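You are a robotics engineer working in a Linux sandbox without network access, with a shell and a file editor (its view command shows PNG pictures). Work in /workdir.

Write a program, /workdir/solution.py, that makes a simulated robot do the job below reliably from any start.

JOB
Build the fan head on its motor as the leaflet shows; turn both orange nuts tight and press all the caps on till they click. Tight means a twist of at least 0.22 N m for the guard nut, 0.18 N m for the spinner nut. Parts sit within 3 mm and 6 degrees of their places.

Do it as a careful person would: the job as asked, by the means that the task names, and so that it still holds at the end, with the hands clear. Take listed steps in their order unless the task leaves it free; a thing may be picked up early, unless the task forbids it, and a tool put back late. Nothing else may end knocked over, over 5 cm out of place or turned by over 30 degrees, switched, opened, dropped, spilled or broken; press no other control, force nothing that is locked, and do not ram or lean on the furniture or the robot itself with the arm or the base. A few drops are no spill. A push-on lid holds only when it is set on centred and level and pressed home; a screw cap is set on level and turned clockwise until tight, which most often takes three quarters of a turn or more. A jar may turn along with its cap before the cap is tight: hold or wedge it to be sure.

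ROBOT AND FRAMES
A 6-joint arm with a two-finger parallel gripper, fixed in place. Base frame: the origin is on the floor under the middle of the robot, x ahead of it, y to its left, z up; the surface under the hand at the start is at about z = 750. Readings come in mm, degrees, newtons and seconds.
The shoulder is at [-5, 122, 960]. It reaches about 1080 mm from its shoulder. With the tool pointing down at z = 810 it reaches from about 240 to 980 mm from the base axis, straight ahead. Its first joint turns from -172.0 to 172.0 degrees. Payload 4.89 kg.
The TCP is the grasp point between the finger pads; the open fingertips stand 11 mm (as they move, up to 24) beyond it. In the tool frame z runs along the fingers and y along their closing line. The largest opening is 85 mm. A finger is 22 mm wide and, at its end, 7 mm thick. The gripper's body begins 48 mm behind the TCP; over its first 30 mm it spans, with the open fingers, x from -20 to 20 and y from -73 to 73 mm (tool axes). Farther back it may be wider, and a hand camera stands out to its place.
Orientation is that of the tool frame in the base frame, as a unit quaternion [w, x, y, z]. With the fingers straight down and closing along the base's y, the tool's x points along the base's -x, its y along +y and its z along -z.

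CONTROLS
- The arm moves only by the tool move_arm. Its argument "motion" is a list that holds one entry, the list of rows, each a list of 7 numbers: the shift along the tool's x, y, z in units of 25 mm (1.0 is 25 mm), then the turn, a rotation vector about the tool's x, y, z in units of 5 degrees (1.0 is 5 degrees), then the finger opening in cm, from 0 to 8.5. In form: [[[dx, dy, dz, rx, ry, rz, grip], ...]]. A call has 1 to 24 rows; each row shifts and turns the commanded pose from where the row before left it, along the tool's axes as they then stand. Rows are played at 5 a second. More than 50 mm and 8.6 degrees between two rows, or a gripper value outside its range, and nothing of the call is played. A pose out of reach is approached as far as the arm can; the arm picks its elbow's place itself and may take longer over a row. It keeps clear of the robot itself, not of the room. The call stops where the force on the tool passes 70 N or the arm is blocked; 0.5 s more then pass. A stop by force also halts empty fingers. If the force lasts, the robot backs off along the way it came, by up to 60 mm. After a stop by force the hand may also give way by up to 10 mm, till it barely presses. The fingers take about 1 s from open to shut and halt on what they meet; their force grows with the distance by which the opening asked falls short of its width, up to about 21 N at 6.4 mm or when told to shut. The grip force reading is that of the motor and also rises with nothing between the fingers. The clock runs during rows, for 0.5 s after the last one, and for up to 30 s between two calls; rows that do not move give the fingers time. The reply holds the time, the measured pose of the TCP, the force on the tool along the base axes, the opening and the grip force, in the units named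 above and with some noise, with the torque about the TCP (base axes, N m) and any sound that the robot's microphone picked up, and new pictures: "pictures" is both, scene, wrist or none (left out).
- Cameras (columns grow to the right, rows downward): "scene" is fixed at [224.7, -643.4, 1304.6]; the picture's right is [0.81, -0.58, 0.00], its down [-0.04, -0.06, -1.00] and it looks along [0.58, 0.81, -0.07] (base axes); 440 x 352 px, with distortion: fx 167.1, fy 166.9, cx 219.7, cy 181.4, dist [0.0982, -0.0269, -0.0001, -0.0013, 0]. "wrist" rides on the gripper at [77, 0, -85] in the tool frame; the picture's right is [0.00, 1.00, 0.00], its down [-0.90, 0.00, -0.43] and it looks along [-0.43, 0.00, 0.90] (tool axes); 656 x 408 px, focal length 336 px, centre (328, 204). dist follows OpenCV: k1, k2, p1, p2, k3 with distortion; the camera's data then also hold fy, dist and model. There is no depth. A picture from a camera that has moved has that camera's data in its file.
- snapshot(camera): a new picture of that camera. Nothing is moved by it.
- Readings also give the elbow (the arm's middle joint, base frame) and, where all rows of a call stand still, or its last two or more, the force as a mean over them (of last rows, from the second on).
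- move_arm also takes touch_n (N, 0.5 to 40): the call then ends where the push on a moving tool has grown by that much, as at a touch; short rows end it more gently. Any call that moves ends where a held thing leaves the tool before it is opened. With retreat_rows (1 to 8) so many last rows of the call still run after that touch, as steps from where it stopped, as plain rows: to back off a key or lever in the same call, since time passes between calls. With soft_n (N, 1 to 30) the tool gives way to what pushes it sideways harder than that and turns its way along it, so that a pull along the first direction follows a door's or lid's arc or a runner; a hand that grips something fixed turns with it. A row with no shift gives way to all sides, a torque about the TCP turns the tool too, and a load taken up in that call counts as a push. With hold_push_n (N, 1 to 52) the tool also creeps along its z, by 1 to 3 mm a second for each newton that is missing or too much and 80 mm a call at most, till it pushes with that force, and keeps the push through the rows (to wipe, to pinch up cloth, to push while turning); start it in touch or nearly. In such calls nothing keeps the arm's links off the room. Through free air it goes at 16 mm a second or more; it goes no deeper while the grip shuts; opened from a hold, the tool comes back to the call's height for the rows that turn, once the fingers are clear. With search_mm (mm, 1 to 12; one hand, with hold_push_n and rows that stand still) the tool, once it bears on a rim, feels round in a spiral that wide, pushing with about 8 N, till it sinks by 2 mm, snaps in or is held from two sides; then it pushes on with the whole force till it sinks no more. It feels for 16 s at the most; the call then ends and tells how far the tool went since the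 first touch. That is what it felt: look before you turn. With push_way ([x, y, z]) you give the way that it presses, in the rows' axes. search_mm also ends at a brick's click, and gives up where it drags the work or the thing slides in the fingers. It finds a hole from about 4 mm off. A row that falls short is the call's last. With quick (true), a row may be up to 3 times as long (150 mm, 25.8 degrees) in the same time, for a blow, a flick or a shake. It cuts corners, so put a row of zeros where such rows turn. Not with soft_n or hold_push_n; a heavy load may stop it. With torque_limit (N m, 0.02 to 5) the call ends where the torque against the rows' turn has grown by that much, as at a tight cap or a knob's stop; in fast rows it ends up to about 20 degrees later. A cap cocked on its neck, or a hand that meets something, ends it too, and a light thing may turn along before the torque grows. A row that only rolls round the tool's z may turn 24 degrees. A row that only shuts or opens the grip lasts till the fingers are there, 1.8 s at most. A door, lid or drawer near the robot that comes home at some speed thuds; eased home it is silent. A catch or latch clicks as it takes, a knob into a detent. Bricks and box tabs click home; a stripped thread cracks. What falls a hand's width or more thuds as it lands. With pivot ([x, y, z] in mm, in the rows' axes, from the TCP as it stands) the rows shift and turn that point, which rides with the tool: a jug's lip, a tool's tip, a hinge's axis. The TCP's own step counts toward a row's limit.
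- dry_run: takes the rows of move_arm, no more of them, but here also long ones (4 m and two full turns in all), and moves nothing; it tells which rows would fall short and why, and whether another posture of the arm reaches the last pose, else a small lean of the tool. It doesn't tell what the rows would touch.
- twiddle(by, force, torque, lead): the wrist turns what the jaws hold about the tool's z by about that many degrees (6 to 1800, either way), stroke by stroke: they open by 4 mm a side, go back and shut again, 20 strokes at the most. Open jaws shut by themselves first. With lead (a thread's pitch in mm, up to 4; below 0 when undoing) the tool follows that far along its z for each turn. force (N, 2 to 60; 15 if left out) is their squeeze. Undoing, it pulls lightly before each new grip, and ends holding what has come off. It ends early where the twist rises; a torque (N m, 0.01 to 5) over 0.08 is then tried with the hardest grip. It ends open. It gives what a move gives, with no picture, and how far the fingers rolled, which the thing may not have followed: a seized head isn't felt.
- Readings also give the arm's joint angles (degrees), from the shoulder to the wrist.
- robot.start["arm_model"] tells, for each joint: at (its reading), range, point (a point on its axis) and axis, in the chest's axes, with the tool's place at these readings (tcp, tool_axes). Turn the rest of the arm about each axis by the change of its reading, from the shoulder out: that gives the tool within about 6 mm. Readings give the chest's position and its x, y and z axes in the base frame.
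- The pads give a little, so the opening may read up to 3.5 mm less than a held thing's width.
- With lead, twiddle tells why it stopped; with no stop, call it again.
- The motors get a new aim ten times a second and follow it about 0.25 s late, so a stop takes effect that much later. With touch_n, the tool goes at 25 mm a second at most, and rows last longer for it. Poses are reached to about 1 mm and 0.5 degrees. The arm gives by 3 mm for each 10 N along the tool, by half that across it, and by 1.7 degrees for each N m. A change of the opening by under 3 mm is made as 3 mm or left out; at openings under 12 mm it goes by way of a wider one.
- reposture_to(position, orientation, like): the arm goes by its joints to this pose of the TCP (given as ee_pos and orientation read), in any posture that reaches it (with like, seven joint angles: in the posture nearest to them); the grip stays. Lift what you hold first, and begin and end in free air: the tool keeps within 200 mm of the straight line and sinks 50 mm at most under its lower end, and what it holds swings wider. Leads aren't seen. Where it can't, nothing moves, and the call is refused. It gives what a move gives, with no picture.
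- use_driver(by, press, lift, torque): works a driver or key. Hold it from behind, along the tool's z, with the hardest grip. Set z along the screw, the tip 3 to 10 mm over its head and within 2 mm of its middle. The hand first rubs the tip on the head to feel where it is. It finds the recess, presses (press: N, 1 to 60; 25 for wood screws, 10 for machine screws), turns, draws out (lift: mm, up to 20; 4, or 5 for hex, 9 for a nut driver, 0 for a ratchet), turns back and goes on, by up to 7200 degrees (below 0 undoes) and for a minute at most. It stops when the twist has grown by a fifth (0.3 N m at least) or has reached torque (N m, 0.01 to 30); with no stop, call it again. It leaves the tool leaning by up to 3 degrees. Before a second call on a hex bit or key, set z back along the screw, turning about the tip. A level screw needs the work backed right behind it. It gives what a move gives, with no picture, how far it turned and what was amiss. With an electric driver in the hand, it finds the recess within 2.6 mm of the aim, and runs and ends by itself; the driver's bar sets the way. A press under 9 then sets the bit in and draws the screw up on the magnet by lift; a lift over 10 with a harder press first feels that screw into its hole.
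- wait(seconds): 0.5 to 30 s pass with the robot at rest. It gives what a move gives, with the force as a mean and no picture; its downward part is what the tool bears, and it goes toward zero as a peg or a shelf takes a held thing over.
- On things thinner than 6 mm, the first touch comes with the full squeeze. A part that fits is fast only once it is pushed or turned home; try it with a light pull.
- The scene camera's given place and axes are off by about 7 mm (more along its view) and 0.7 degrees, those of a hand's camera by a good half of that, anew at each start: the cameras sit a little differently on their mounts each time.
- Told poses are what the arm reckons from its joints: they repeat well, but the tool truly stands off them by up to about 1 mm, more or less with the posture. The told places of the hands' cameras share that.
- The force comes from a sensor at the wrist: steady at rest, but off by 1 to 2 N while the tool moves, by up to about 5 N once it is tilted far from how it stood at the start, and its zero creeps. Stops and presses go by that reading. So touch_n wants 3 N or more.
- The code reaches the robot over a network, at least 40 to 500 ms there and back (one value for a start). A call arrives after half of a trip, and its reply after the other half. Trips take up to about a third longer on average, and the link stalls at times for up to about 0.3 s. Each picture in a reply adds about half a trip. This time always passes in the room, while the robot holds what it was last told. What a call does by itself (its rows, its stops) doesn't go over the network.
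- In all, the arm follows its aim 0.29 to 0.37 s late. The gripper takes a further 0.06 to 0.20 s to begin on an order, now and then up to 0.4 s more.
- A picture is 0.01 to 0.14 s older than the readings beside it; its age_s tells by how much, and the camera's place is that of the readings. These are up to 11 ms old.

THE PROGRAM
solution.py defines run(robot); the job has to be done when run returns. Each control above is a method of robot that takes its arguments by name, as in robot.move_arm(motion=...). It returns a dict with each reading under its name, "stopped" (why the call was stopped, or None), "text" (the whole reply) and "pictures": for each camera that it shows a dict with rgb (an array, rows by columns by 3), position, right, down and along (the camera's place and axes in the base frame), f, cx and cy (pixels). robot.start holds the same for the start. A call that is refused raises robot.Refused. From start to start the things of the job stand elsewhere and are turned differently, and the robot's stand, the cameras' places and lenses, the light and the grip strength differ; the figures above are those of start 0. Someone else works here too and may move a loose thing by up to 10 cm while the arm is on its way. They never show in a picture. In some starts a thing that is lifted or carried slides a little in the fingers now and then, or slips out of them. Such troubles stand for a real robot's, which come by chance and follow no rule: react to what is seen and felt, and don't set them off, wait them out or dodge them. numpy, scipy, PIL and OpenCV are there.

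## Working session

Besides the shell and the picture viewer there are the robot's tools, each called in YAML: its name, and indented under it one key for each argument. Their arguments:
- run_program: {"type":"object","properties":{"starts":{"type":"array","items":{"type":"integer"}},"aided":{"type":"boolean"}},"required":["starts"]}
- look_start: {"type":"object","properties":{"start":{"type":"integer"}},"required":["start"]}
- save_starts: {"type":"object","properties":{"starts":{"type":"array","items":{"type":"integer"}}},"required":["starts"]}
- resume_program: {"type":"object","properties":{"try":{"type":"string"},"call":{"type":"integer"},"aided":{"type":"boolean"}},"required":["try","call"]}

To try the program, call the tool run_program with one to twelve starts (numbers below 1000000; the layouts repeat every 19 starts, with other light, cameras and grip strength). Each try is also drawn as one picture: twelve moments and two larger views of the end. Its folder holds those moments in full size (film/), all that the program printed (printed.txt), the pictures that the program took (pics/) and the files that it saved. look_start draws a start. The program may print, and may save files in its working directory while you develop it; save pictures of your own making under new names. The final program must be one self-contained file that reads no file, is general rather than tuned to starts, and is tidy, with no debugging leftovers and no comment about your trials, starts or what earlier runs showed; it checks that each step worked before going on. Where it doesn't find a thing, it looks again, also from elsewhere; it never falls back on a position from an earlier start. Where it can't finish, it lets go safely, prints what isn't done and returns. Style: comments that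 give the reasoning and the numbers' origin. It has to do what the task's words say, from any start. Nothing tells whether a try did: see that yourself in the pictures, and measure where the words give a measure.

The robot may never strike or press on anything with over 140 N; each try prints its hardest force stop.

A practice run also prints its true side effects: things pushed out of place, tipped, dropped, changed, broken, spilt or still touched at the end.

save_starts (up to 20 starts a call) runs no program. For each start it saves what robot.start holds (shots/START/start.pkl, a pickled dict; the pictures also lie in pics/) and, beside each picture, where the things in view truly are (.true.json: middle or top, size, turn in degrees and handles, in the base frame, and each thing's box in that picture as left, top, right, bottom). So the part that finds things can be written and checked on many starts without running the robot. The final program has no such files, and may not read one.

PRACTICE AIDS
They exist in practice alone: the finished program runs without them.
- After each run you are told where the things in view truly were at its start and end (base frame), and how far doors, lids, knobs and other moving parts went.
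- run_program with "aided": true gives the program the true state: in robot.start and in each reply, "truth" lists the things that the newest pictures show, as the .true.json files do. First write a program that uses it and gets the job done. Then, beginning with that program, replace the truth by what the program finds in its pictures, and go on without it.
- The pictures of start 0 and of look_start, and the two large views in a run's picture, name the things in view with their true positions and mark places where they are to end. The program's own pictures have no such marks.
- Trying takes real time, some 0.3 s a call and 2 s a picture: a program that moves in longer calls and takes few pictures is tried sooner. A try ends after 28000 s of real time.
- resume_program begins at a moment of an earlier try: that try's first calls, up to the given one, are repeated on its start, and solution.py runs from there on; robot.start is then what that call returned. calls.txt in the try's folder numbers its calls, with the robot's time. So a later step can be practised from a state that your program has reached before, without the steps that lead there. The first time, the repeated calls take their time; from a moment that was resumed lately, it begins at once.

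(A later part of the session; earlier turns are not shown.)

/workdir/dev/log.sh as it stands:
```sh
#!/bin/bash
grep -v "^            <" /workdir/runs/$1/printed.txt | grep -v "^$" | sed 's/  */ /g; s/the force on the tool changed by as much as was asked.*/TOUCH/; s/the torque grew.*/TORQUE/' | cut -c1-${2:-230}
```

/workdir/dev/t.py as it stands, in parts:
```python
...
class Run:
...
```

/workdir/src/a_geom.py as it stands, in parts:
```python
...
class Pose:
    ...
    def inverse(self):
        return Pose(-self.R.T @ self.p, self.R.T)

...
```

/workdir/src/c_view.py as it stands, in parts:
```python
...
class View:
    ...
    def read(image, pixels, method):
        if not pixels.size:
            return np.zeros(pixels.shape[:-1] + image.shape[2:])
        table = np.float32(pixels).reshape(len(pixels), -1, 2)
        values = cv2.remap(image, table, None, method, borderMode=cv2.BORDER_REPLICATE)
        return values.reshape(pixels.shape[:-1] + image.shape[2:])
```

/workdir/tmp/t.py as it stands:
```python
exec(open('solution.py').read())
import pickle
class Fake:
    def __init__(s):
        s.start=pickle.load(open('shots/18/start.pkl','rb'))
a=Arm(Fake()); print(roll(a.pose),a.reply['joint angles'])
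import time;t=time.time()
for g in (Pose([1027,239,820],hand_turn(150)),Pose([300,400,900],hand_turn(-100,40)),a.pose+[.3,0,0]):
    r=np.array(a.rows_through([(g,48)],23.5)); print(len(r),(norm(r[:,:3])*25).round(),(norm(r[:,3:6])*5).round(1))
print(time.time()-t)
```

```bash
cd /workdir && cat src/i_job.py
```

```text
# ------------------------------------------------------------------------------- looking around

class Bench:
    """Keeps track of the tray and the parts, and takes the pictures that tell where they are."""

    def __init__(self, arm):
        self.arm = arm
        self.mount = told_mount(arm)
        self.tray = Pose((0, 0, 750 - TABLE))
        self.loose, self.built, self.mistaken = [], [], []

    def obstacles(self, but=None):
        return woodwork(self.tray) + leaflet(self.tray) + prisms(t for t in self.loose + self.built if t is not but)

    def clear_height(self):
        """At this height the hand, and a guard that hangs from it, pass over the fan."""
        return max([self.tray.p[2] + MOTOR.height] + [row[2] for row in prisms(self.built)]) + 80

    def way_to(self, pose, step=48.0):
        """Legs that lead up, across and down to a pose."""
        now, z = self.arm.pose, self.clear_height()
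        if apart(now.p, pose.p) < 8 and norm(turn_of(now.R.T @ pose.R)) < 8:
            return [(pose, step)]
        return [(corner.at_height(z), step) for corner in (now, pose) if corner.p[2] < z - 5] + [(pose, step)]

    def view_after(self, *legs, **options):
        self.arm.follow(*legs, rest=1, pictures="wrist", **options)
        return View(self.arm, self.mount)

    def look_from(self, pose, opening=WIDE):
        self.arm.asked = opening
        return self.view_after(*self.way_to(pose))

    def side_view(self, place, like):
        """A view of a place from high up and to one side, which gives depth together with one from above."""
        yaw = azimuth(like.R[:, 1]) - 90
        poses = [Pose(place + 120 * heading(yaw + side), hand_turn(yaw)).at_height(self.clear_height()) for side in (-90, 90)]
        return self.look_from(min(poses, key=lambda pose: (
            abs(roll(pose)) > ROLL, out_of_sight(place, within_reach(pose), prisms(self.built)), stretch(pose))))

    def find_motor(self):
        """Looks at the table from the start, then in an arc round the robot, until the motor shows."""
        view, start = View(self.arm, self.mount), azimuth(self.arm.pose.p - SHOULDER)
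        stops = [(reach, start + aside) for reach in (600, 400) for aside in (0, 30, -30, 60, -60)]
        for reach, angle in stops:
            motor = find_motor(view, self.tray.p[2])
            if motor.quality > 0.45:
                toward = azimuth(motor.pose.p - SHOULDER)
                view = self.look_from(Pose(motor.pose.p - 50 * heading(toward) + 290 * UP, hand_turn(toward)))
                motor = find_motor(view, self.tray.p[2])
                if motor.quality > 0.45:
                    return motor.pose, view
            view = self.look_from(Pose(SHOULDER + reach * heading(angle), hand_turn(angle)).at_height(1100))
        raise Trouble("the motor is nowhere to be seen")

    def measure_motor(self):
        """Finds the motor's axis and the camera's true mount from four sides, and its height by touch."""
        motor, first = self.find_motor()
        over = motor.p + 182 * UP
        ahead = wrist(Pose(over, FINGERS_DOWN))[2]
        views = [self.look_from(Pose(over, hand_turn(ahead + 135)))]
        views += [self.view_after((Pose(over, hand_turn(ahead + yaw)), 20)) for yaw in (45, -45, -135)]

        def refit(motor, share, height):
            step, quality = adjust(
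                MOTOR.shape, views, lambda x, view: (view.hand @ self.mount.nudged(x[:6])).inverse() @ motor.nudged(x[6:]),
                share * np.array([7, 7, 14, 1, 1, 1, 7, 7, height, 0, 0, 3]))
            self.mount = self.mount.nudged(step[:6])
            return motor.nudged(step[6:]), quality

        motor, _ = refit(motor, 1, 0)
        # The shaft's point is to meet the flat end of one finger, not the joint between the two.
        shaft = Pose(motor.p + (MOTOR.height + fingertip(SHUT) + 0.5) * UP, self.arm.pose.R) @ Pose(3.5 * EY)
        self.arm.follow((shaft + 14 * UP, 20), SHUT)
        if self.arm.feel((shaft + -14 * UP, 1.5)) < 2:
            raise Trouble("the motor's shaft is not felt where it is seen")
        motor, _ = refit(motor + (self.arm.pose.p[2] - shaft.p[2]) * UP, 0.7, 0)
        motor, quality = refit(motor, 0.5, 0)
        self.arm.follow((shaft + 20 * UP, 20))
        if quality < SEEN:
            raise Trouble("the motor cannot be made out from close by")
        self.tray = find_tray(views + [first], motor)
        self.built = [Thing(MOTOR, self.tray, quality)]

    def survey(self, variant=0):
        """Finds all loose parts from four places along the tray; each variant looks from elsewhere."""
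        y, yaw, shift = [(-175, 90, 0), (-60, 0, -90), (-140, 90, 55), (-60, 180, 90)][variant % 4]
        poses = [self.tray @ Pose((x + shift, y, 295), hand_turn(yaw)) for x in (-330, -110, 110, 330)]
        if apart(poses[-1].p, self.arm.pose.p) < apart(poses[0].p, self.arm.pose.p):
            poses.reverse()
        self.loose = find_parts([self.look_from(pose, SHUT) for pose in poses], self.tray, self.built, self.mistaken)

    def inspect(self, thing, hand):
        """Looks closely at a loose thing, ending over the grip. Gives it as it is now, or None if it is not there."""
        kind = thing.kind
        views = [self.side_view(thing.middle, hand), self.look_from(hand + LOOK_RISE * UP)][::-1]
        if kind is RIM_CAP:
            seen = recognise(kind, views, on_ground(self.tray, thing.middle))
            if seen.lying:
                seen = self.which_way_round(seen)
        elif kind is VANE:
            seen = max(judge(kind, views, thing.pose, (4, 5, 4, 8, 6, 6)),
                       recognise(kind, views, on_ground(self.tray, thing.middle)), key=lambda t: t.quality)
            seen = judge(kind, views, seen.pose, (2, 2, 3, 5, 4, 3))
        else:
            tilt = 3 if kind.radius > 100 else 0
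            seen = judge(kind, views, thing.pose, (4, 4, tilt + 0.3, tilt, tilt, 4 if kind.period else 0))
        return seen if judge(kind, views[:1], seen.pose, (1, 1, 0, 0, 0, 0)).quality > SEEN - 0.05 else None

    def which_way_round(self, cap):
        """Looks at a lying cap from both ends, since only its dark mouth tells them apart."""
        along, views = azimuth(cap.pose.axis), []
        for side in (-1, 1):
            poses = [Pose(cap.middle + 110 * side * heading(along), hand_turn(along + yaw)) for yaw in (-90, 90)]
            views.append(self.look_from(min(poses, key=lambda pose: abs(roll(pose))).at_height(self.clear_height())))
        ends = [view.colours(view.project(cap.pose(ring(2.5, z)))).mean() for view, z in zip(views, (0, RIM_CAP.height))]
        ground = on_ground(self.tray, cap.middle)
        return Thing(RIM_CAP, on_its_side(RIM_CAP, ground, along + 180 * (ends[1] < ends[0])), cap.quality)

    def check_seat(self, kind, goal):
        """Backs off and gives the part as it is seen on its seat, or None if it is not there."""
        hand = self.arm.pose
        views = [self.view_after((hand + (kind.plunge + 15) * UP, 20), WIDE, (hand + (LOOK_RISE + 5) * UP, 30))]
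        leeway = (1.5, 1.5, 2, 3, 3, 5 if kind.period else 0)
        seen = judge(kind, views, goal, leeway)
        if kind.period == 60 or not in_place(seen, goal):
            seen = judge(kind, views + [self.side_view(goal.p, hand)], goal, leeway)
        return seen if in_place(seen, goal) else None


def in_place(thing, goal):
    """The job's measure: within 3 mm and 6 degrees."""
    return thing.quality > SEEN and norm(thing.pose.p - goal.p) < 3 and slope(thing.pose.axis) < 6


# -------------------------------------------------------------------------------------- the job

THREAD_TRAVEL, THREAD_PITCH = 7.0, 1.25   # of both nuts, from their heights as they are turned


class Job:
    def __init__(self, robot):
        self.arm = Arm(robot)
        self.bench = Bench(self.arm)
        self.plan = None   # while a part is in the fingers

    def seat_of(self, kind):
        return self.bench.tray + kind.seat * UP

    def built(self, kind):
        return next(thing for thing in self.bench.built if thing.kind is kind)

    def choose(self, kind, goals):
        best = None
        for thing in [thing for thing in self.bench.loose if thing.kind is kind]:
            obstacles = np.array(self.bench.obstacles(but=thing))
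            best = best_plan(thing, goals, obstacles, self.arm.pose, best.cost if best else np.inf) or best
        return best

    def take(self, kind, goals):
        """Picks up a part of this kind, in a grip that suits one of the goals."""
        arm, bench, surveys, checked = self.arm, self.bench, 0, None
        for _ in range(12):
            plan = self.choose(kind, goals)
            seen = plan and (checked if plan.thing is checked else bench.inspect(plan.thing, plan.hand_at(plan.thing.pose)))
            if seen:
                bench.loose[bench.loose.index(plan.thing)] = checked = seen
                change = plan.thing.pose.inverse() @ seen.pose
                if norm(change.p) > 2 or norm(turn_of(change.R)) > 5:
                    continue
                plan.thing = seen
                if self.grasp(plan):
                    return
            elif plan:
                bench.mistaken.append(plan.thing)
            bench.survey(surveys)
            surveys += 1
        raise Trouble(f"no {kind.name} could be found and picked up")

    def grasp(self, plan):
        """Feels its way down and shuts the fingers; tells whether they hold the part."""
        arm, kind, hand = self.arm, plan.thing.kind, plan.hand_at(plan.thing.pose)
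        above = hand + LOOK_RISE * UP
        way = self.bench.way_to(above)[:-1]
        arm.asked = plan.opening
        if way:
            arm.follow(*way, (above, 48))
        if arm.feel((hand + 14 * UP, 5)) < 3:
            arm.feel((hand + 10 * UP, 4), (hand, 3), slack=0.5)
        if arm.stopped:
            arm.follow((arm.pose + 0.7 * UP, 3))
        if arm.pose.p[2] < hand.p[2] + 2.5:
            arm.follow(SHUT)
            if abs(arm.opening - kind.width) < 3:
                plan.held = arm.pose.inverse() @ plan.thing.pose
                self.bench.loose.remove(plan.thing)
                self.plan = plan
                return True
        arm.follow(plan.opening, (above, 20))
        return False

    def check_hold(self, view):
        """Measures how the part sits in the fingers, as it may have slid."""
        plan, kind = self.plan, self.plan.thing.kind
        if self.arm.opening < kind.width - 5:
            raise Trouble(f"the {kind.name} slipped out")
        # It can slide along the pads and swing between them; a guard also sags under its own weight.
        pads = Pose((0, 0, fingertip(kind.width) - 4))
        leeway = (3, 0.5, 3, 5 if kind.period in (60, 360) else 1, 8, 4 if kind.period else 0)

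        def held(step):
            return pads.nudged(step) @ pads.inverse() @ plan.held

        step, _ = adjust(kind.shape, [view], lambda step, _: self.bench.mount.inverse() @ held(step), leeway)
        plan.held = held(step)

    def carry(self, rise):
        """Brings the held part over its goal, gently enough for the grip, and looks at it there."""
        plan, heavy = self.plan, self.plan.thing.kind.radius > 100
        way = self.bench.way_to(plan.hand_at(plan.goal) + rise * UP, 18 if heavy else 30)
        lift = [(self.arm.pose + 16 * UP, 8)] if len(way) > 1 else []
        self.check_hold(self.bench.view_after(*lift, *way, swing=5 if heavy else 18))

    def lower(self, plunge):
        """Lowers the held part until it touches or is home; gives how far it stays short."""
        arm, plan = self.arm, self.plan
        aim = plan.hand_at(plan.goal)
        end = resting(aim, plan.thing.kind, plan.goal)
        past = resting(aim + -1.5 * UP, plan.thing.kind, plan.goal)
        arm.follow((aim + (plunge + 5) * UP, 10), swing=4)
        arm.feel((aim + (plunge + 3) * UP, 2), (past, 2), slack=2.5)
        if arm.pose.p[2] > end.p[2] + 2.5:
            arm.play([arm.row()] * 3, hold_push_n=3, search_mm=3)
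        return arm.pose.p[2] - end.p[2]

    def release(self):
        self.arm.follow(self.plan.thing.kind.width + LET_GO)
        self.plan = None

    def put_on(self):
        kind = self.plan.thing.kind
        for _ in range(4):
            self.carry(hover_rise(kind))
            if self.lower(kind.plunge) < 2.5:
                return self.release()
        raise Trouble(f"the {kind.name} does not go on")

    def put_down(self):
        """Sets the held part down on a free place of the tray."""
        plan, bench = self.plan, self.bench
        self.carry(20)
        self.lower(0)
        self.release()
        self.arm.follow((self.arm.pose + LOOK_RISE * UP, 20))
        bench.loose.append(Thing(plan.thing.kind, plan.goal))

    def press(self, top, force):
        """Pushes on a spot with the shut fingertips; gives its height as felt at the end."""
        arm = self.arm
        # The fingers stand a little outward, clear of the shaft and the guard's dome.
        spot = top + 4 * unit((top - self.bench.tray.p) * FLAT) * (apart(top, self.bench.tray.p) > 5)
        R = within_reach(Pose(spot + 35 * UP, hand_turn(azimuth(arm.pose.R[:, 1]) - 90))).R
        hand = Pose(spot - fingertip(SHUT) * R[:, 2], R)
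        out = max(0.0, top[2] + 8 - lowest_corner(arm.pose, SHUT))
        arm.follow((arm.pose + out * UP, 10), (hand + 8 * UP, 10), SHUT)
        # The arm gives by 0.3 mm for each newton.
        arm.follow((hand + -(3 + 0.4 * force) * UP, 1.5), touch_n=force)
        return top[2] + arm.pose.p[2] - hand.p[2]

    def click(self, kind, goal, clicks):
        """Presses a cap until it clicks; push fits take up to 24 N."""
        for force in (26, 32, 38):
            if self.arm.clicks == clicks:
                self.press(goal(kind.height * UP), force)
        if self.arm.clicks == clicks:
            raise Trouble(f"the {kind.name} does not click")

    def tighten(self, kind, needed):
        """Runs a nut down in strokes and wrings it until the wrist feels half as much again as is needed."""
        arm, nut = self.arm, self.seat_of(kind).p
        hand = Pose(nut + (kind.tips + fingertip(kind.width)) * UP, FINGERS_DOWN)
        hand.R = hand_turn(wrist(hand)[2] + 160)
        sunk, twists = 0.0, []
        for _ in range(14):
            arm.follow(kind.width + 10, (hand + -min(sunk, THREAD_TRAVEL) * UP, 10), rest=2)
            idle = arm.reply["ft_torque"][2]
            arm.follow(SHUT)
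            arm.play([arm.row(rotation=12 * UP)] * 24, torque_limit=0.1)
            sunk += (roll(arm.pose) + 160) / 360 * THREAD_PITCH
            if arm.stopped:
                twists.append(self.wring(idle, 1.5 * needed))
                if twists[-1] >= 1.5 * needed or sum(twist > needed for twist in twists) >= 2:
                    return arm.follow(kind.width + 10)
        raise Trouble(f"the {kind.name} does not get tight")

    def wring(self, idle, wanted):
        """Turns on in small steps until the twist is reached or the pads slip; gives the twist that was held."""
        arm, twists = self.arm, [0.0, 0.0]
        while len(twists) < 14 and min(twists[-2:]) < wanted and roll(arm.pose) < ROLL:
            arm.play([arm.row(rotation=(3 if twists[-1] < wanted else 0) * UP), arm.row()])
            twists.append(arm.reply["ft_torque"][2] - idle)
        return sorted(twists)[-2]

    def install(self, kind, goal=None, twist=0.0):
        """Fetches a part, puts it on, makes it fast and checks it; starts over if it gets lost on the way."""
        goal = goal or self.seat_of(kind)
        for _ in range(4):
            self.take(kind, alike(kind, goal))
            clicks = self.arm.clicks
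            try:
                self.put_on()
            except Trouble:
                self.arm.follow(SHUT)
                if self.arm.opening > 1.5:
                    raise
                self.plan = None
                self.bench.survey()
                continue
            home = goal
            if twist:
                self.tighten(kind, twist)
                home = goal + -THREAD_TRAVEL * UP
            elif kind is VANE:
                self.press(goal.p + 5 * UP, 8)
            elif kind in (RIM_CAP, HUB_CAP):
                self.click(kind, goal, clicks)
                home = goal + -1 * UP
            seen = self.bench.check_seat(kind, home)
            if seen:
                return self.bench.built.append(seen)
            self.bench.survey()
        raise Trouble(f"the {kind.name} does not stay in its place")

    def prepare(self):
        """Finds everything, and moves the parts aside that the rear guard would cover."""
        bench = self.bench
        bench.measure_motor()
        bench.survey()
        for kind in (GUARD_NUT, HUB, SPINNER):
            for thing in [t for t in bench.loose if t.kind is kind and apart(t.middle, bench.tray.p) < 148]:
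                places = free_places(thing, bench.tray, bench.obstacles(but=thing))[:3]
                self.take(kind, [goal for place in places for goal in alike(kind, Pose(place))])
                self.put_down()

    def fit_vanes(self):
        for angle in FIVE:
            hub = Pose(self.seat_of(VANE).p, turn((self.built(HUB).pose.yaw + angle) * UP))
            self.install(VANE, hub @ Pose(SOCKET_CIRCLE * EX))

    def on_rear_guard(self, kind):
        """A seat that goes by the rear guard's pins, since the guard has some play on the motor."""
        guard = self.built(REAR_GUARD).pose
        return Pose(guard.p, turn(guard.yaw * UP)).at_height(self.seat_of(kind).p[2])

    def fit_rim_caps(self):
        # The far pins come first: they need a leaning grip, and a cap that lies can go on near pins only.
        pins = [Pose(self.on_rear_guard(RIM_CAP)(PIN_CIRCLE * heading(angle))) for angle in SIX]
        for pin in sorted(pins, key=lambda pin: -apart(pin.p, SHOULDER)):
            self.install(RIM_CAP, pin)

    def steps(self):
        return [("finding the motor and the parts", self.prepare),
                ("rear guard", lambda: self.install(REAR_GUARD)),
                ("guard washer", lambda: self.install(WASHER)),
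                ("guard nut", lambda: self.install(GUARD_NUT, twist=0.22)),
                ("drive collar", lambda: self.install(COLLAR)),
                ("vane hub", lambda: self.install(HUB)),
                ("vanes", self.fit_vanes),
                ("clamp disc", lambda: self.install(DISC)),
                ("spinner nut", lambda: self.install(SPINNER, twist=0.18)),
                ("front guard", lambda: self.install(FRONT_GUARD, self.on_rear_guard(FRONT_GUARD))),
                ("rim caps", self.fit_rim_caps),
                ("hub cap", lambda: self.install(HUB_CAP, self.on_rear_guard(HUB_CAP)))]

    def stand_clear(self):
        """Sets down what is still held, and lifts the open hand clear."""
        if self.plan:
            thing = self.plan.thing
            place = free_places(thing, self.bench.tray, self.bench.obstacles())[0]
            self.plan.goal = Pose(place + VANE.plunge * (thing.kind is VANE) * UP, self.plan.goal.R)
            self.put_down()
        self.arm.follow(min(WIDE, self.arm.opening + LET_GO), (self.arm.pose.at_height(self.bench.clear_height() + 30), 30))


def run(robot):
    job = Job(robot)
    left = job.steps()
    try:
        while left:
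            left[0][1]()
            left.pop(0)
        print("The fan head is built: both nuts are tight and all caps have clicked.")
    except (Trouble, robot.Refused) as trouble:
        print(f"Stopped: {trouble}. Not done: {', '.join(name for name, _ in left)}.")
    try:
        job.stand_clear()
    except (Trouble, robot.Refused) as trouble:
        print(f"The hand could not be cleared: {trouble}.")
```

```bash
cd /workdir && dev/log.sh 016_start0 | head -70; cat dev/t.py; cat dev/show.py; cat dev/ed.py
```

```text
 7 19 [670.1 391.2 172.7] F [0.3, -0.1, 0.8] w 0.0 stopped in row 12: TOUCH
 8 21 [670. 391.1 172.7] F [0.1, -0.2, 1.0] w 0.0 stopped in row 3: TOUCH
 9 22 measure_motor => None [667.6 392.6 756.9] yaw -45.04 q 0.62 mount [ 73.8 0.2 -84.2]
 13 34 survey => None 
 13 34 INSTALL rear guard 1 cpu 16
 13 34 choose rear guard => plan cost 0.2 held [ 0. 108.7 51.3] w 33.5 ([-218.5 -58.9 51.4] yaw 15 lean 0) -> ([ 54.3 -94.1 141.3] yaw -15 lean 0) 
 15 52 inspect <rear guard [-312.5 -4.3 0.1] yaw 44.8 tilt 0.0 q 0.80 err [-0.3 0.7 -1. ] tilt 0 dyaw -0.2> => <rear guard [-311.5 -5.3 0.2] yaw 45.0 tilt 0.0 q 0.80 err [-0.3 -0.8 -0.9] tilt 0 dyaw -0.0> 
 18 58 grasp plan cost 0.2 held [ -0.4 109.5 50.9] w 33.5 ([-216.9 -59.9 51.8] yaw 15 lean 0) -> ([ 54.6 -94.6 141.5] yaw -15 lean 0) => True w 21.5
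 20 66 check_hold => None moved [-0.2 -2.3 7.5] turned [ 3.2 -1.2 -0.3] err [-0.6 0.7 -3.2] tilt 3 dyaw 0.6
 22 72 lower 18 => -0.76 w 21.5
 23 73 put_on => None 
 25 78 check_seat rear guard => <rear guard [ 0.5 -0.7 90.1] yaw -45.2 tilt 0.1 q 0.54 err [-0.6 -0.3 -1. ] tilt 0 dyaw -0.2> 
 25 78 INSTALL guard washer 2 cpu 17
 25 78 choose guard washer => plan cost 1.3 held [ 0. 0. 18.8] w 61 ([-155.1 70.5 27.8] yaw -45 lean 0) -> ([ 0. 0. 111.8] yaw -60 lean 0) 
 27 83 inspect <guard washer [-155.1 70.5 9. ] yaw 0.0 tilt 0.0 q 0.68 err [-0.2 0.1 -0.6] tilt 0> => <guard washer [-155.2 69.7 9. ] yaw 0.0 tilt 0.0 q 0.59 err [-0.8 -0.3 -0.6] tilt 0> 
 30 90 grasp plan cost 1.3 held [-0. 0.6 18.9] w 61 ([-155.2 69.2 27.9] yaw -45 lean 0) -> ([ -0.2 -0.5 111.9] yaw -60 lean 0) => True w 49.9
 31 96 check_hold => None moved [-0.7 -0.7 0.4] turned [0.5 0.6 0. ] err [-0.5 -0.6 -2. ] tilt 1
 33 100 lower 15 => -0.07 w 49.9
 34 101 put_on => None 
 35 104 check_seat guard washer => <guard washer [-0.2 0.2 92.6] yaw -45.0 tilt 0.7 q 0.62 err [-0.4 -0.2 -0.9] tilt 0> 
 35 104 INSTALL guard nut 3 cpu 18
 35 104 choose guard nut => plan cost 0.8 held [ 0.4 0. 25.2] w 61.5 ([-157.2 -14.4 25.2] yaw -45 lean 5) -> ([ -1.7 0.5 128.2] yaw -60 lean 5) 
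 37 110 inspect <guard nut [-155.4 -14.4 -0. ] yaw 0.0 tilt 0.0 q 0.73 err [-0.4 1.4 -1.1] tilt 0> => <guard nut [-154.9 -15.2 -0. ] yaw 0.0 tilt 0.0 q 0.67 err [-0.6 0.4 -1.1] tilt 0> 
 38 112 [-157.2 -14.6 50.6] F [0.1, 0.6, 0.3] w 62.1 stopped in row 9: TOUCH
 39 113 [-156.7 -14.9 50.5] F [-0.9, 1.7, 0.3] w 62.1 stopped in row 3: TOUCH
 41 116 grasp plan cost 0.8 held [ 0.4 0. 25.2] w 61.5 ([-156.6 -15.2 25.1] yaw -45 lean 5) -> ([ -1.7 0.5 128.2] yaw -60 lean 5) => False w 62.1
 45 127 survey 0 => None 
 45 127 choose guard nut => plan cost 1.4 held [ 0.4 0. 25.2] w 61.5 ([-156.4 -15.7 25.1] yaw -15 lean 5) -> ([ -1.7 -0.5 128.2] yaw -30 lean 5) 
 47 141 inspect <guard nut [-154.8 -14.8 -0. ] yaw 0.0 tilt 0.0 q 0.77 err [-0.3 0.7 -1.1] tilt 0> => <guard nut [-154.8 -15.1 -0. ] yaw 0.0 tilt 0.0 q 0.66 err [-0.5 0.5 -1.1] tilt 0> 
 48 144 [-156. -16.1 40.4] F [0.8, 0.0, 0.7] w 62.1 stopped in row 9: TOUCH
 50 146 [-157. -15.8 38.6] F [-1.6, 1.9, 1.4] w 62.1 stopped in row 3: TOUCH
 51 148 [-156.6 -15.6 37.9] F [-1.2, 1.0, 1.4] w 62.1 stopped in row 3: TOUCH
 52 149 [-157.1 -15.3 38.6] F [-2.8, 1.9, 1.3] w 62.1 stopped in row 2: TOUCH
 54 152 grasp plan cost 1.4 held [ 0.4 0. 25.2] w 61.5 ([-156.4 -16. 25.1] yaw -15 lean 5) -> ([ -1.7 -0.5 128.2] yaw -30 lean 5) => False w 62.1
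 58 162 survey 1 => None 
 58 162 choose guard nut => plan cost 1.0 held [ 0.4 0. 25.2] w 61.5 ([-155.8 -16.3 25.2] yaw -15 lean 5) -> ([ -1.7 -0.5 128.2] yaw -30 lean 5) 
 60 174 inspect <guard nut [-154.2 -15.4 -0. ] yaw 0.0 tilt 0.0 q 0.69 err [-0.3 -0.1 -1.1] tilt 0> => <guard nut [-154.8 -15.3 -0. ] yaw 0.0 tilt 0.0 q 0.65 err [-0.7 0.3 -1.1] tilt 0> 
 62 178 [-157.2 -15.8 37.7] F [-0.1, -0.2, 0.6] w 61.2 stopped in row 3: TOUCH
 63 179 [-157.2 -16.1 37.8] F [0.1, 0.0, 0.2] w 61.2 stopped in row 2: TOUCH
 65 182 grasp plan cost 1.0 held [ 0.4 0. 25.2] w 61.5 ([-156.3 -16.2 25.2] yaw -15 lean 5) -> ([ -1.7 -0.5 128.2] yaw -30 lean 5) => False w 61.2
 69 192 survey 2 => None 
 69 192 choose guard nut => plan cost 1.3 held [ 0.4 0. 25.2] w 61.5 ([-156.6 -16. 25.2] yaw -15 lean 5) -> ([ -1.7 -0.5 128.2] yaw -30 lean 5) 
 71 207 inspect <guard nut [-155.1 -15.1 0. ] yaw 0.0 tilt 0.0 q 0.71 err [-0.7 0.7 -1.1] tilt 0> => <guard nut [-154.5 -15.3 0. ] yaw 0.0 tilt 0.0 q 0.67 err [-0.5 0.1 -1.1] tilt 0> 
 73 211 [-156.7 -16.3 37.9] F [-0.3, 1.5, 0.5] w 62.1 stopped in row 4: TOUCH
 74 212 [-156.7 -16.1 38.1] F [-0.4, 0.4, 0.6] w 62.1 stopped in row 2: TOUCH
 76 215 grasp plan cost 1.3 held [ 0.4 0. 25.2] w 61.5 ([-156. -16.2 25.2] yaw -15 lean 5) -> ([ -1.7 -0.5 128.2] yaw -30 lean 5) => False w 62.1
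 80 226 survey 3 => None 
 80 226 choose guard nut => plan cost 1.7 held [ 0.4 0. 25.2] w 61.5 ([-157. -16.2 25.2] yaw 0 lean 5) -> ([ -1.5 -0.9 128.2] yaw -15 lean 5) 
 82 241 inspect <guard nut [-155.8 -14.9 -0. ] yaw 0.0 tilt 0.0 q 0.68 err [-1.1 1.3 -1.1] tilt 0> => <guard nut [-154.8 -15.2 -0. ] yaw 0.0 tilt 0.0 q 0.67 err [-0.5 0.4 -1.1] tilt 0> 
 84 245 [-156.2 -16.5 38.2] F [0.3, 0.0, 0.4] w 62.1 stopped in row 3: TOUCH
 85 246 [-155.8 -16.2 38.5] F [0.5, 0.1, -0.1] w 62.1 stopped in row 2: TOUCH
 87 249 grasp plan cost 1.7 held [ 0.4 0. 25.2] w 61.5 ([-156. -16.4 25.2] yaw 0 lean 5) -> ([ -1.5 -0.9 128.2] yaw -15 lean 5) => False w 62.1
 91 259 survey 4 => None 
 91 259 choose guard nut => plan cost 1.3 held [ 0.4 0. 25.2] w 61.5 ([-156.3 -16.3 25.2] yaw -15 lean 5) -> ([ -1.7 -0.5 128.2] yaw -30 lean 5) 
 93 276 inspect <guard nut [-154.7 -15.4 -0. ] yaw 0.0 tilt 0.0 q 0.73 err [-0.7 0.2 -1.1] tilt 0> => <guard nut [-154.7 -15.2 0. ] yaw 0.0 tilt 0.0 q 0.67 err [-0.5 0.3 -1.1] tilt 0> 
 95 280 [-156.4 -15.8 39.1] F [-0.8, 0.7, 0.6] w 62.1 stopped in row 3: TOUCH
 96 281 [-157. -15.6 37.5] F [-1.5, 1.6, 0.8] w 62.1 stopped in row 3: TOUCH
 97 283 [-156.9 -16.1 37.5] F [-0.9, 1.0, 0.8] w 62.1 stopped in row 3: TOUCH
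 99 285 grasp plan cost 1.3 held [ 0.4 0. 25.2] w 61.5 ([-156.2 -16.1 25.2] yaw -15 lean 5) -> ([ -1.7 -0.5 128.2] yaw -30 lean 5) => False w 62.1
 103 296 survey 5 => None 
 103 296 choose guard nut => plan cost 0.9 held [ 0.4 0. 25.2] w 61.5 ([-155.9 -16.4 25.2] yaw -15 lean 5) -> ([ -1.7 -0.5 128.2] yaw -30 lean 5) 
 105 308 inspect <guard nut [-154.4 -15.5 0. ] yaw 0.0 tilt 0.0 q 0.69 err [-0.5 -0.1 -1.1] tilt 0> => <guard nut [-154.6 -15.3 -0. ] yaw 0.0 tilt 0.0 q 0.67 err [-0.5 0.2 -1.1] tilt 0> 
 107 312 [-156.5 -16.6 38.6] F [0.4, 0.6, 0.3] w 62.1 stopped in row 2: TOUCH
 108 313 [-156.8 -15.8 38.3] F [0.5, 0.6, 0.2] w 62.1 stopped in row 2: TOUCH
 110 315 grasp plan cost 0.9 held [ 0.4 0. 25.2] w 61.5 ([-156.1 -16.1 25.2] yaw -15 lean 5) -> ([ -1.7 -0.5 128.2] yaw -30 lean 5) => False w 62.1
 114 326 survey 6 => None 
 114 326 choose guard nut => plan cost 1.4 held [ 0.4 0. 25.2] w 61.5 ([-156.2 -15.9 25.2] yaw -15 lean 5) -> ([ -1.7 -0.5 128.2] yaw -30 lean 5) 
 116 344 inspect <guard nut [-154.7 -15. 0. ] yaw 0.0 tilt 0.0 q 0.74 err [-0.4 0.5 -1.1] tilt 0> => <guard nut [-154.3 -15.1 0. ] yaw 0.0 tilt 0.0 q 0.68 err [-0.1 0.1 -1.1] tilt 0> 
 118 348 [-156.1 -15.6 38.6] F [0.0, 0.7, 0.3] w 62.1 stopped in row 3: TOUCH
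 119 349 [-156.6 -15.7 38.6] F [-0.9, 0.6, 0.6] w 62.1 stopped in row 2: TOUCH
import sys,glob,pickle,os,time,json
for f in sorted(glob.glob('/workdir/src/*.py')): exec(compile(open(f).read(),f,'exec'))
np.set_printoptions(suppress=True,precision=2,linewidth=170)
class R0:
    def __init__(s,d): s.start=d
def P6(x): return Pose().nudged(np.array(x,float))
NOM=Pose([77,0,-85],np.array([[0,-np.cos(.445),-np.sin(.445)],[1,0,0],[0,-np.sin(.445),np.cos(.445)]]))
M0=NOM@P6([.5,3.5,.4,.44,-.1,-.08])
def load(f,mount=NOM):
    f=glob.glob(f)[0]; d=pickle.load(open(f,'rb')); d.setdefault('stopped',None); fill(d); v=View(Arm(R0(d)),mount); v.reply=d; v.name=f.split('/')[-2][-7:]+'/'+f.split('/')[-1][:-4]; v.truth=d.get('truth',[]); return v
def bgr(v,gamma=1): return (255*(v.reply['pictures']['wrist']['rgb'][:,:,::-1]/255.)**gamma).astype(np.uint8).copy()
def sheet(ims,cols,out='/workdir/tmp/m.png',scale=1):
    ims=[cv2.resize(i,None,fx=scale,fy=scale,interpolation=cv2.INTER_AREA) for i in ims]
    while len(ims)%cols: ims.append(ims[0]*0)
    cv2.imwrite(out,np.vstack([np.hstack(ims[i:i+cols]) for i in range(0,len(ims),cols)]))

if os.path.exists('/workdir/tmp/m.png'): os.remove('/workdir/tmp/m.png')
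def fill(d):
    if 'orientation' in d: return
    w=d['pictures']['wrist']; h=Pose(w['position'],turn(turn_of(np.array([w['right'],w['down'],w['along']]).T)))@CAMH
    q=Rotation.from_matrix(h.R).as_quat(); d.update(ee_pos=h.p,orientation=[q[3],*q[:3]],opening=85.)
CAMH=NOM.inverse()
def draw(v,items,gamma=.7,s=1,crop=None):
    im=bgr(v,gamma); o=np.zeros(2)
    if crop:
        c=v.project(items[0][1].p if len(crop)<3 else items[0][1](crop[2])); o=np.clip((c-np.array(crop[:2])/2).round(),0,[656-crop[0],408-crop[1]]).astype(int); im=im[o[1]:o[1]+crop[1],o[0]:o[0]+crop[0]]
    im=cv2.resize(im,None,fx=s,fy=s,interpolation=cv2.INTER_CUBIC)
    for sh,p in items:
        e=Edges(sh,v,v.camera.inverse()@p,4)
        if not len(e.points): continue
        m,st=e.nearest(1)
        for q,mm,ss in zip(e.pixels,m,st):
            cv2.circle(im,tuple(int(t) for t in (((q-o+.5)*s-.5)*8).round()),6,(0,255,0) if abs(mm)<.9 and ss>.45 else (0,0,255),-1,cv2.LINE_AA,3)
    cv2.putText(im,v.name,(2,10),0,.35,(0,255,255)); return im
KINDS={k.name:k for k in PARTS+[MOTOR]}
def up_(p): return Pose(p[0],np.array(p[1]))
def ut(t): return Thing(KINDS[t[0]],up_(t[1]),t[2])
class Run:
    def __init__(s,name):
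        s.dir=glob.glob(f'/workdir/runs/{name}')[0]; s.name=s.dir.split('/')[-1]; s.log=pickle.load(open(s.dir+'/log.pk','rb')); s.mount=up_(s.log['mount']); s.tray=up_(s.log['tray'])
        key=lambda j:(*np.round(j['position'],1),*np.round(j['along'],4),j.get('age_s'))
        F={key(json.load(open(f))):f[:-4]+'png' for f in glob.glob(s.dir+'/pics/*_wrist.json')}
        s.pics={n:F[key(d['pictures']['wrist'])] for n,d in s.log['calls'].items() if 'pictures' in d and key(d['pictures']['wrist']) in F}
    def reply(s,n):
        d=dict(s.log['calls'][n])
        if 'pictures' in d: d['pictures']={'wrist':dict(d['pictures']['wrist'],rgb=cv2.imread(s.pics[n])[:,:,::-1])}
        return d
    def view(s,n):
        d=s.reply(n); v=View(Arm(R0(d)),s.mount); v.reply=d; v.name=f'{s.name}/{n}'; v.truth=d.get('truth',[]); return v
    def state(s,n):
        st=s.log['states'][max(k for k in s.log['states'] if k<=n)]; return [ut(t) for t in st['loose']],[ut(t) for t in st['built']]
exec(open('/workdir/dev/t.py').read())
ims=[]; cols=int(sys.argv[1]); sc=float(sys.argv[2])
for a in sys.argv[3:]:
    if '_' in a: r=Run(a); continue
    im=cv2.imread(r.pics[int(a)]); im=(255*(im/255.)**.75).astype(np.uint8); cv2.putText(im,r.name+' '+a,(4,18),0,.6,(0,255,255),2); ims.append(im)
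sheet(ims,cols,scale=sc)
def sub(f,a,b):
    f='/workdir/'+f; s=open(f).read(); assert s.count(a)==1,(f,s.count(a),a); open(f,'w').write(s.replace(a,b))
```

```bash
cd /workdir && python - <<'E'
exec(open('dev/t.py').read())
r=Run('016_start0')
for n in (6,7,8,37,38,39,48,49,50,51,52,61,62,63):
    d=r.log['calls'][n]; print(n, r.tray.inverse()(d['ee_pos']), d['force'], d['ft_torque'], d['stopped'], d.get('joint angles'))
print(r.log['calls'][63]['text'][:900])
E
sed -n 36,66p runs/016_start0/calls.txt | cut -c1-260; ls runs/016_start0 runs/016_start0/film; python dev/show.py 2 1 016_start0 36 37 59 60
```

```text
6 [  2.84   1.01 188.78] [0.0, 0.2, 0.2] [-0.05, 0.0, -0.04] None [22.0, 34.5, 0.0, 73.8, 108.1, 90.1, 134.5]
7 [  2.77   0.8  173.78] [0.3, -0.1, 0.8] [0.01, 0.03, -0.01] stopped in row 12: the force on the tool changed by as much as was asked; the commanded pose now lies on the row's line, as far along as the tool got [22.0, 35.1, 0.0, 74.9, 110.0, 90.1, 134.5]
8 [  2.77   0.66 173.78] [0.1, -0.2, 1.0] [0.02, 0.01, -0.02] stopped in row 3: the force on the tool changed by as much as was asked; the commanded pose now lies on the row's line, as far along as the tool got [22.0, 35.1, 0.0, 74.9, 109.9, 90.1, 134.5]
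37 [-156.81  -14.36   80.78] [0.3, 0.1, -0.1] [-0.06, 0.04, 0.0] None [36.1, 37.2, 0.0, 87.1, 125.0, 95.2, 81.2]
38 [-157.17  -14.57   50.58] [0.1, 0.6, 0.3] [-0.08, 0.01, -0.03] stopped in row 9: the force on the tool changed by as much as was asked; the commanded pose now lies on the row's line, as far along as the tool got [36.1, 39.6, 0.0, 88.2, 128.5, 95.3, 81.3]
39 [-156.67  -14.92   50.48] [-0.9, 1.7, 0.3] [-0.17, -0.07, 0.01] stopped in row 3: the force on the tool changed by as much as was asked; the commanded pose now lies on the row's line, as far along as the tool got [36.1, 39.5, 0.0, 88.3, 128.6, 95.3, 81.1]
48 [-156.03  -16.13   40.38] [0.8, 0.0, 0.7] [-0.04, 0.11, -0.03] stopped in row 9: the force on the tool changed by as much as was asked; the commanded pose now lies on the row's line, as far along as the tool got [35.7, 39.4, 0.0, 91.4, 134.3, 94.2, 50.3]
49 [-156.39  -16.06   40.08] [-0.6, 1.0, 1.4] [-0.15, -0.07, 0.0] None [35.7, 39.6, 0.0, 90.9, 133.5, 94.3, 50.8]
50 [-156.95  -15.77   38.58] [-1.6, 1.9, 1.4] [-0.19, -0.14, 0.01] stopped in row 3: the force on the tool changed by as much as was asked; the commanded pose now lies on the row's line, as far along as the tool got [35.7, 39.7, 0.0, 91.2, 134.1, 94.0, 50.6]
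51 [-156.6   -15.56   37.88] [-1.2, 1.0, 1.4] [-0.12, -0.08, 0.03] stopped in row 3: the force on the tool changed by as much as was asked; the commanded pose now lies on the row's line, as far along as the tool got [35.7, 39.7, 0.0, 91.2, 134.4, 94.2, 50.6]
52 [-157.1   -15.35   38.58] [-2.8, 1.9, 1.3] [-0.23, -0.27, 0.01] stopped in row 2: the force on the tool changed by as much as was asked; the commanded pose now lies on the row's line, as far along as the tool got [35.6, 39.7, 0.0, 91.2, 134.2, 93.8, 50.4]
61 [-156.46  -15.7    40.48] [-0.5, 1.2, 1.4] [-0.18, -0.09, 0.02] None [35.6, 39.5, 0.0, 91.1, 133.9, 93.9, 50.3]
62 [-157.24  -15.77   37.68] [-0.1, -0.2, 0.6] [0.02, 0.01, -0.03] stopped in row 3: the force on the tool changed by as much as was asked; the commanded pose now lies on the row's line, as far along as the tool got [35.8, 39.8, 0.0, 91.3, 134.4, 94.3, 50.4]
63 [-157.17  -16.13   37.78] [0.1, 0.0, 0.2] [-0.05, -0.01, -0.03] stopped in row 2: the force on the tool changed by as much as was asked; the commanded pose now lies on the row's line, as far along as the tool got [35.7, 39.7, 0.0, 91.4, 134.5, 94.2, 50.7]
clock: 179.4
ee_pos: [545.1, 492.4, 794.7]
orientation: [0.047, 0.131, 0.99, -0.006]
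force: [0.1, 0.0, 0.2]
ft_torque: [-0.05, -0.01, -0.03]
opening: 61.2
grasp_force: 0.1
joint angles: [35.7, 39.7, 0.0, 91.4, 134.5, 94.2, 50.7]
elbow: [275.9, 163.9, 1286.8]
joints allow a turn about the tool's z of: [120.0, -220.0]
chest position: [0.0, -0.1, 960.1]
chest axes: [[1.0, 0.0, 0.0], [0.0, 1.0, 0.0], [0.0, 0.0, 1.0]]
stopped in row 2: the force on the tool changed by as much as was asked; the commanded pose now lies on the row's line, as far along as the tool got
36 106.9 s move_arm
37 109.7 s move_arm
38 112.2 s move_arm
39 113.3 s move_arm
40 114.3 s move_arm
41 115.9 s move_arm
42 119.9 s move_arm
43 122.1 s move_arm
44 124.3 s move_arm
45 126.6 s move_arm
46 138.5 s move_arm
47 141.3 s move_arm
48 144.3 s move_arm
49 145.2 s move_arm
50 146.5 s move_arm
51 147.7 s move_arm
52 148.8 s move_arm
53 149.7 s move_arm
54 151.5 s move_arm
55 155.1 s move_arm
56 157.3 s move_arm
57 159.5 s move_arm
58 161.7 s move_arm
59 171.6 s move_arm
60 174.4 s move_arm
61 177.1 s move_arm
62 178.4 s move_arm
63 179.4 s move_arm
64 180.4 s move_arm
65 182.2 s move_arm
66 185.7 s move_arm
runs/016_start0:
calls.txt
film
film.png
log.pk
pics
printed.txt
solution.py

runs/016_start0/film:
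00_0s.png
01_27s.png
02_57s.png
03_83s.png
04_107s.png
05_138s.png
06_172s.png
07_219s.png
08_289s.png
09_360s.png
10_433s.png
11_512s.png
```

View /workdir/tmp/m.png

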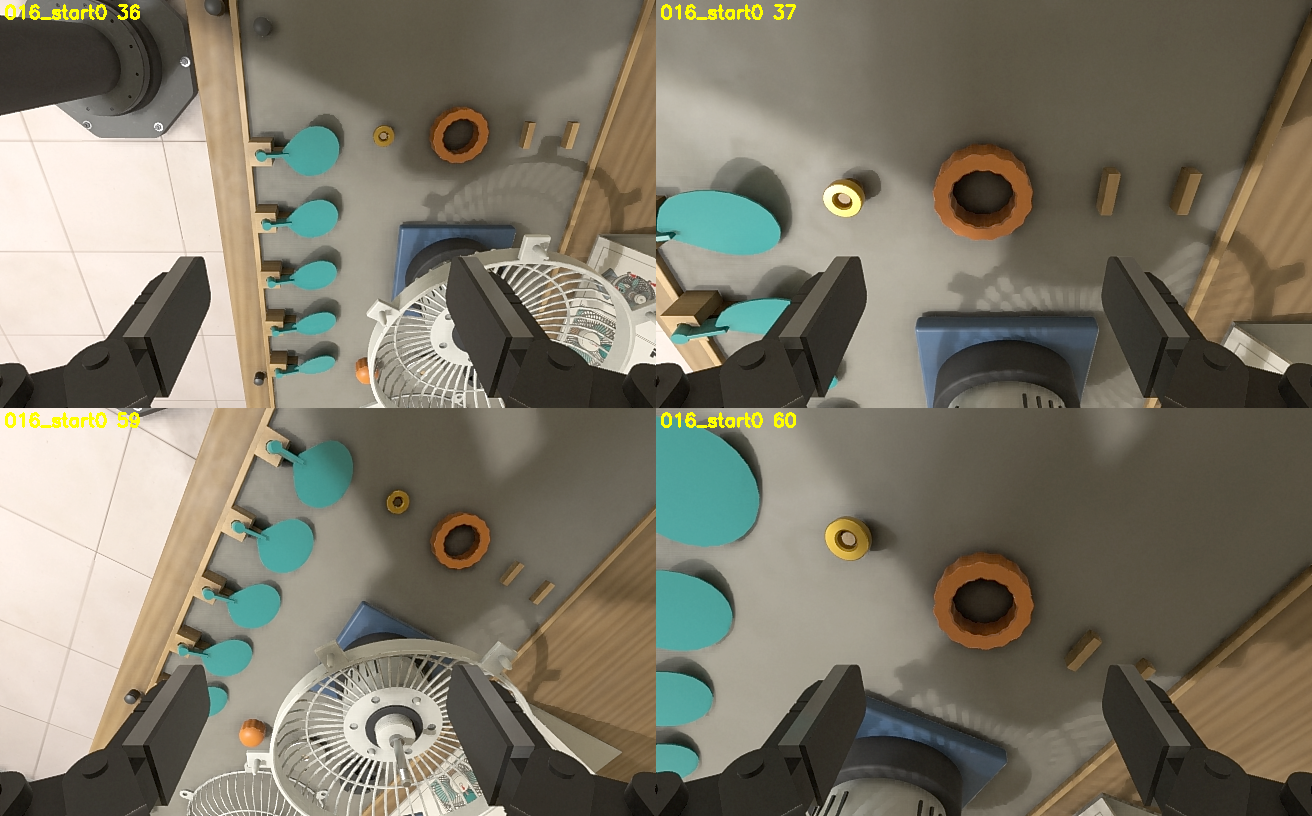

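```bash
cd /workdir && cat dev/thand.py | head -30; python -c "
import cv2
im=cv2.imread('runs/016_start0/film/06_172s.png'); print(im.shape)
"; for s in 5 18; do dev/log.sh 016_start$s 170 | sed -n 1,45p | grep -E "TOUCH|grasp|left|measure|!!"; done; for s in 2 7 16; do dev/log.sh 016_start$s 170 | grep measure; done
```

```text
exec(open('/workdir/dev/t.py').read().replace("os.remove('/workdir/tmp/m.png')","pass"))
MM,D=pickle.load(open('tmp/dims.pk','rb')); MM={k:Pose(*m) for k,m in MM.items()}
G=np.float32([-6,-0.3,5.5]); RIM_CAP.shape=[Outline(G,lathe((6.7, 0.1), (6.7, 11.7), (4, 13.6), (1, 14.1)),spacing=3),Outline(ANY,ring(6.7,11.7),spacing=5)]
ims=[]
for f in sorted(glob.glob('runs/01[234]_start0/*above.pkl')):
    v=load(f,MM[0]); T=[t for t in v.truth if any(t['name'].endswith(k.name) for k in PARTS)]
    t=min(T,key=lambda t:norm(np.array(t['centre'])-v.hand([0,0,15]))) if '012' not in f else [t for t in T if t['name']=='rear guard'][0]
    k=[k for k in PARTS if t['name'].endswith(k.name)][0]; c=np.array(t['centre']); h=57 if k is FRONT_GUARD else k.height
    g=Pose(c-h/2*UP,turn(t['yaw']*UP)); th=judge(k,[v],g,(3,3,3,6,6,4 if k.period else 0))
    print(v.name,k.name,'q %.2f'%th.quality,'d',v.hand.R.T@(th.pose(h/2*UP)-c),'tilt',v.hand.R.T@lean_to(th.pose.axis),t['tilt'],'yaw %.1f'%wrap(th.pose.yaw-t['yaw']))
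    ims.append(draw(v,[(k.shape,th.pose)],.7,.5))
sheet(ims,4,'tmp/m2.png')
(400, 640, 3)
 10 36 [742.2 532.9 174. ] F [-0.2, -0.1, 1.2] w 0.0 stopped in row 12: TOUCH
 11 38 [742.1 532.9 174. ] F [0.1, -0.1, 1.2] w 0.0 stopped in row 3: TOUCH
 12 40 measure_motor => None [738.9 533.8 758.2] yaw -44.97 q 0.61 mount [ 71. -0.9 -76.4]
 21 80 grasp plan cost 0.2 held [ 0.6 -0.1 26.2] w 41.6 ([ 90.7 -12.7 26.2] yaw -15 lean 0) -> ([ 200.5 -109.7 26.2] yaw -30 lean 0) => True w 29.6
 32 110 grasp plan cost 0.3 held [ -0.8 108.6 51.6] w 33.5 ([-217.8 -59.6 52.1] yaw 15 lean 0) -> ([ 54. -94.1 141.9] yaw -15 lean 0) => True w 21.6
 33 112 [-218.2 -59.6 146.8] F [-0.3, 0.1, 0.4] w 0.0 stopped in row 8: the held thing left the tool; the commanded pose is now the measured one
 33 112 !! put_on the arm was stopped in row 8: the held thing left the tool; the commanded pose is now the measured one
 43 151 grasp plan cost 0.4 held [ 0.5 -108.8 51.2] w 33.5 ([-394.2 -67. 51.3] yaw 75 lean 0) -> ([-108.8 0.6 141.2] yaw 45 lean 0) => True w 21.6
 55 189 grasp plan cost 3.9 held [-0.1 0. 20.5] w 61 ([-153. 67.1 29.2] yaw -105 lean 10) -> ([ 2.5 -2.4 113.2] yaw -90 lean 10) => True w 50.0
 63 216 [-157. -15.5 41.6] F [-0.2, 0.7, 1.2] w 62.0 stopped in row 9: TOUCH
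 64 218 [-156.7 -15.1 41. ] F [-0.3, 0.2, 1.1] w 62.0 stopped in row 1: TOUCH
 65 219 [-157.4 -15.2 39.8] F [-1.1, -0.1, 1.3] w 62.0 stopped in row 3: TOUCH
 66 221 [-157.3 -15.3 39. ] F [-1.6, 1.6, 2.0] w 62.0 stopped in row 3: TOUCH
 67 222 [-156.9 -14.8 39.4] F [-1.7, 1.9, 2.0] w 62.0 stopped in row 3: TOUCH
 69 226 grasp plan cost 1.2 held [ 0.4 -0. 25.2] w 61.5 ([-156.6 -15.3 25.1] yaw -30 lean 5) -> ([ -1.8 0. 128.2] yaw -45 lean 5) => False w 62.0
 76 258 [-157.3 -15.6 39.6] F [-0.7, 1.1, 2.2] w 62.0 stopped in row 9: TOUCH
 78 262 [-156.6 -15.2 38.9] F [-1.7, 1.8, 2.3] w 62.0 stopped in row 3: TOUCH
 7 21 [813.5 461.2 174. ] F [0.4, -0.3, 0.8] w 0.0 stopped in row 12: TOUCH
 8 23 [813.4 461.2 174. ] F [0.4, -0.2, 1.2] w 0.0 stopped in row 3: TOUCH
 9 24 measure_motor => None [809.8 462.9 758.2] yaw -44.77 q 0.54 mount [ 74.5 -0.4 -87.5]
 19 65 grasp plan cost 0.4 held [ 0. -108.7 51.3] w 33.5 ([-406.7 -57.5 51.4] yaw 75 lean 0) -> ([-108.7 0. 141.3] yaw 45 lean 0) => False w 34.0
 28 100 grasp plan cost 0.4 held [ 0.2 -108.8 51.1] w 33.5 ([-367.9 -117.5 51.2] yaw 75 lean 0) -> ([-108.8 0.2 141.2] yaw 45 lean 0) => True w 21.8
 40 136 grasp plan cost 4.2 held [ 0. 0.6 20.1] w 61 ([-153. 67.5 28.7] yaw -90 lean 10) -> ([ 2.1 -2.9 112.7] yaw -90 lean 10) => True w 48.3
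 53 183 [-157.4 -15.3 38.6] F [-1.2, 1.1, 1.4] w 61.9 stopped in row 3: TOUCH
 54 185 [-157. -14.7 38.7] F [-1.9, 1.7, 1.7] w 61.9 stopped in row 3: TOUCH
 56 188 grasp plan cost 1.1 held [ 0.4 0. 25.2] w 61.5 ([-156.8 -14.9 25.2] yaw -15 lean 5) -> ([ -1.7 -0.5 128.2] yaw -30 lean 5) => False w 61.9
 64 219 [-159.5 -16.9 34.6] F [0.2, 0.2, 0.6] w 61.2 stopped in row 4: TOUCH
 65 220 [-159.8 -16.6 31.6] F [0.2, -0.1, -0.1] w 61.2 stopped in row 4: TOUCH
 66 222 [-159.3 -17.1 31. ] F [-0.6, 1.2, 0.8] w 61.2 stopped in row 3: TOUCH
 68 225 grasp plan cost 1.2 held [-2.6 0. 25.2] w 61.5 ([-159.2 -16.8 24.9] yaw -15 lean 5) -> ([ -4.6 -1.2 127.9] yaw -30 lean 5) => False w 61.2
 76 256 [-157.6 -15.6 38.3] F [0.1, 0.3, 1.1] w 61.9 stopped in row 3: TOUCH
 77 257 [-156.6 -15.8 37.6] F [0.1, 0.0, 0.2] w 61.9 stopped in row 3: TOUCH
 78 258 [-157.4 -16.2 36.8] F [-1.0, 0.9, 0.9] w 61.9 stopped in row 4: TOUCH
 12 34 measure_motor => None [632.1 569.3 757.5] yaw -45.08 q 0.58 mount [ 78.7 0.2 -86.4]
 11 27 measure_motor => None [633. 569.1 758.1] yaw -44.73 q 0.65 mount [ 79.9 0.4 -89. ]
 9 22 measure_motor => None [738.4 392.2 757.9] yaw -44.91 q 0.57 mount [ 76.9 2.6 -83.4]
```

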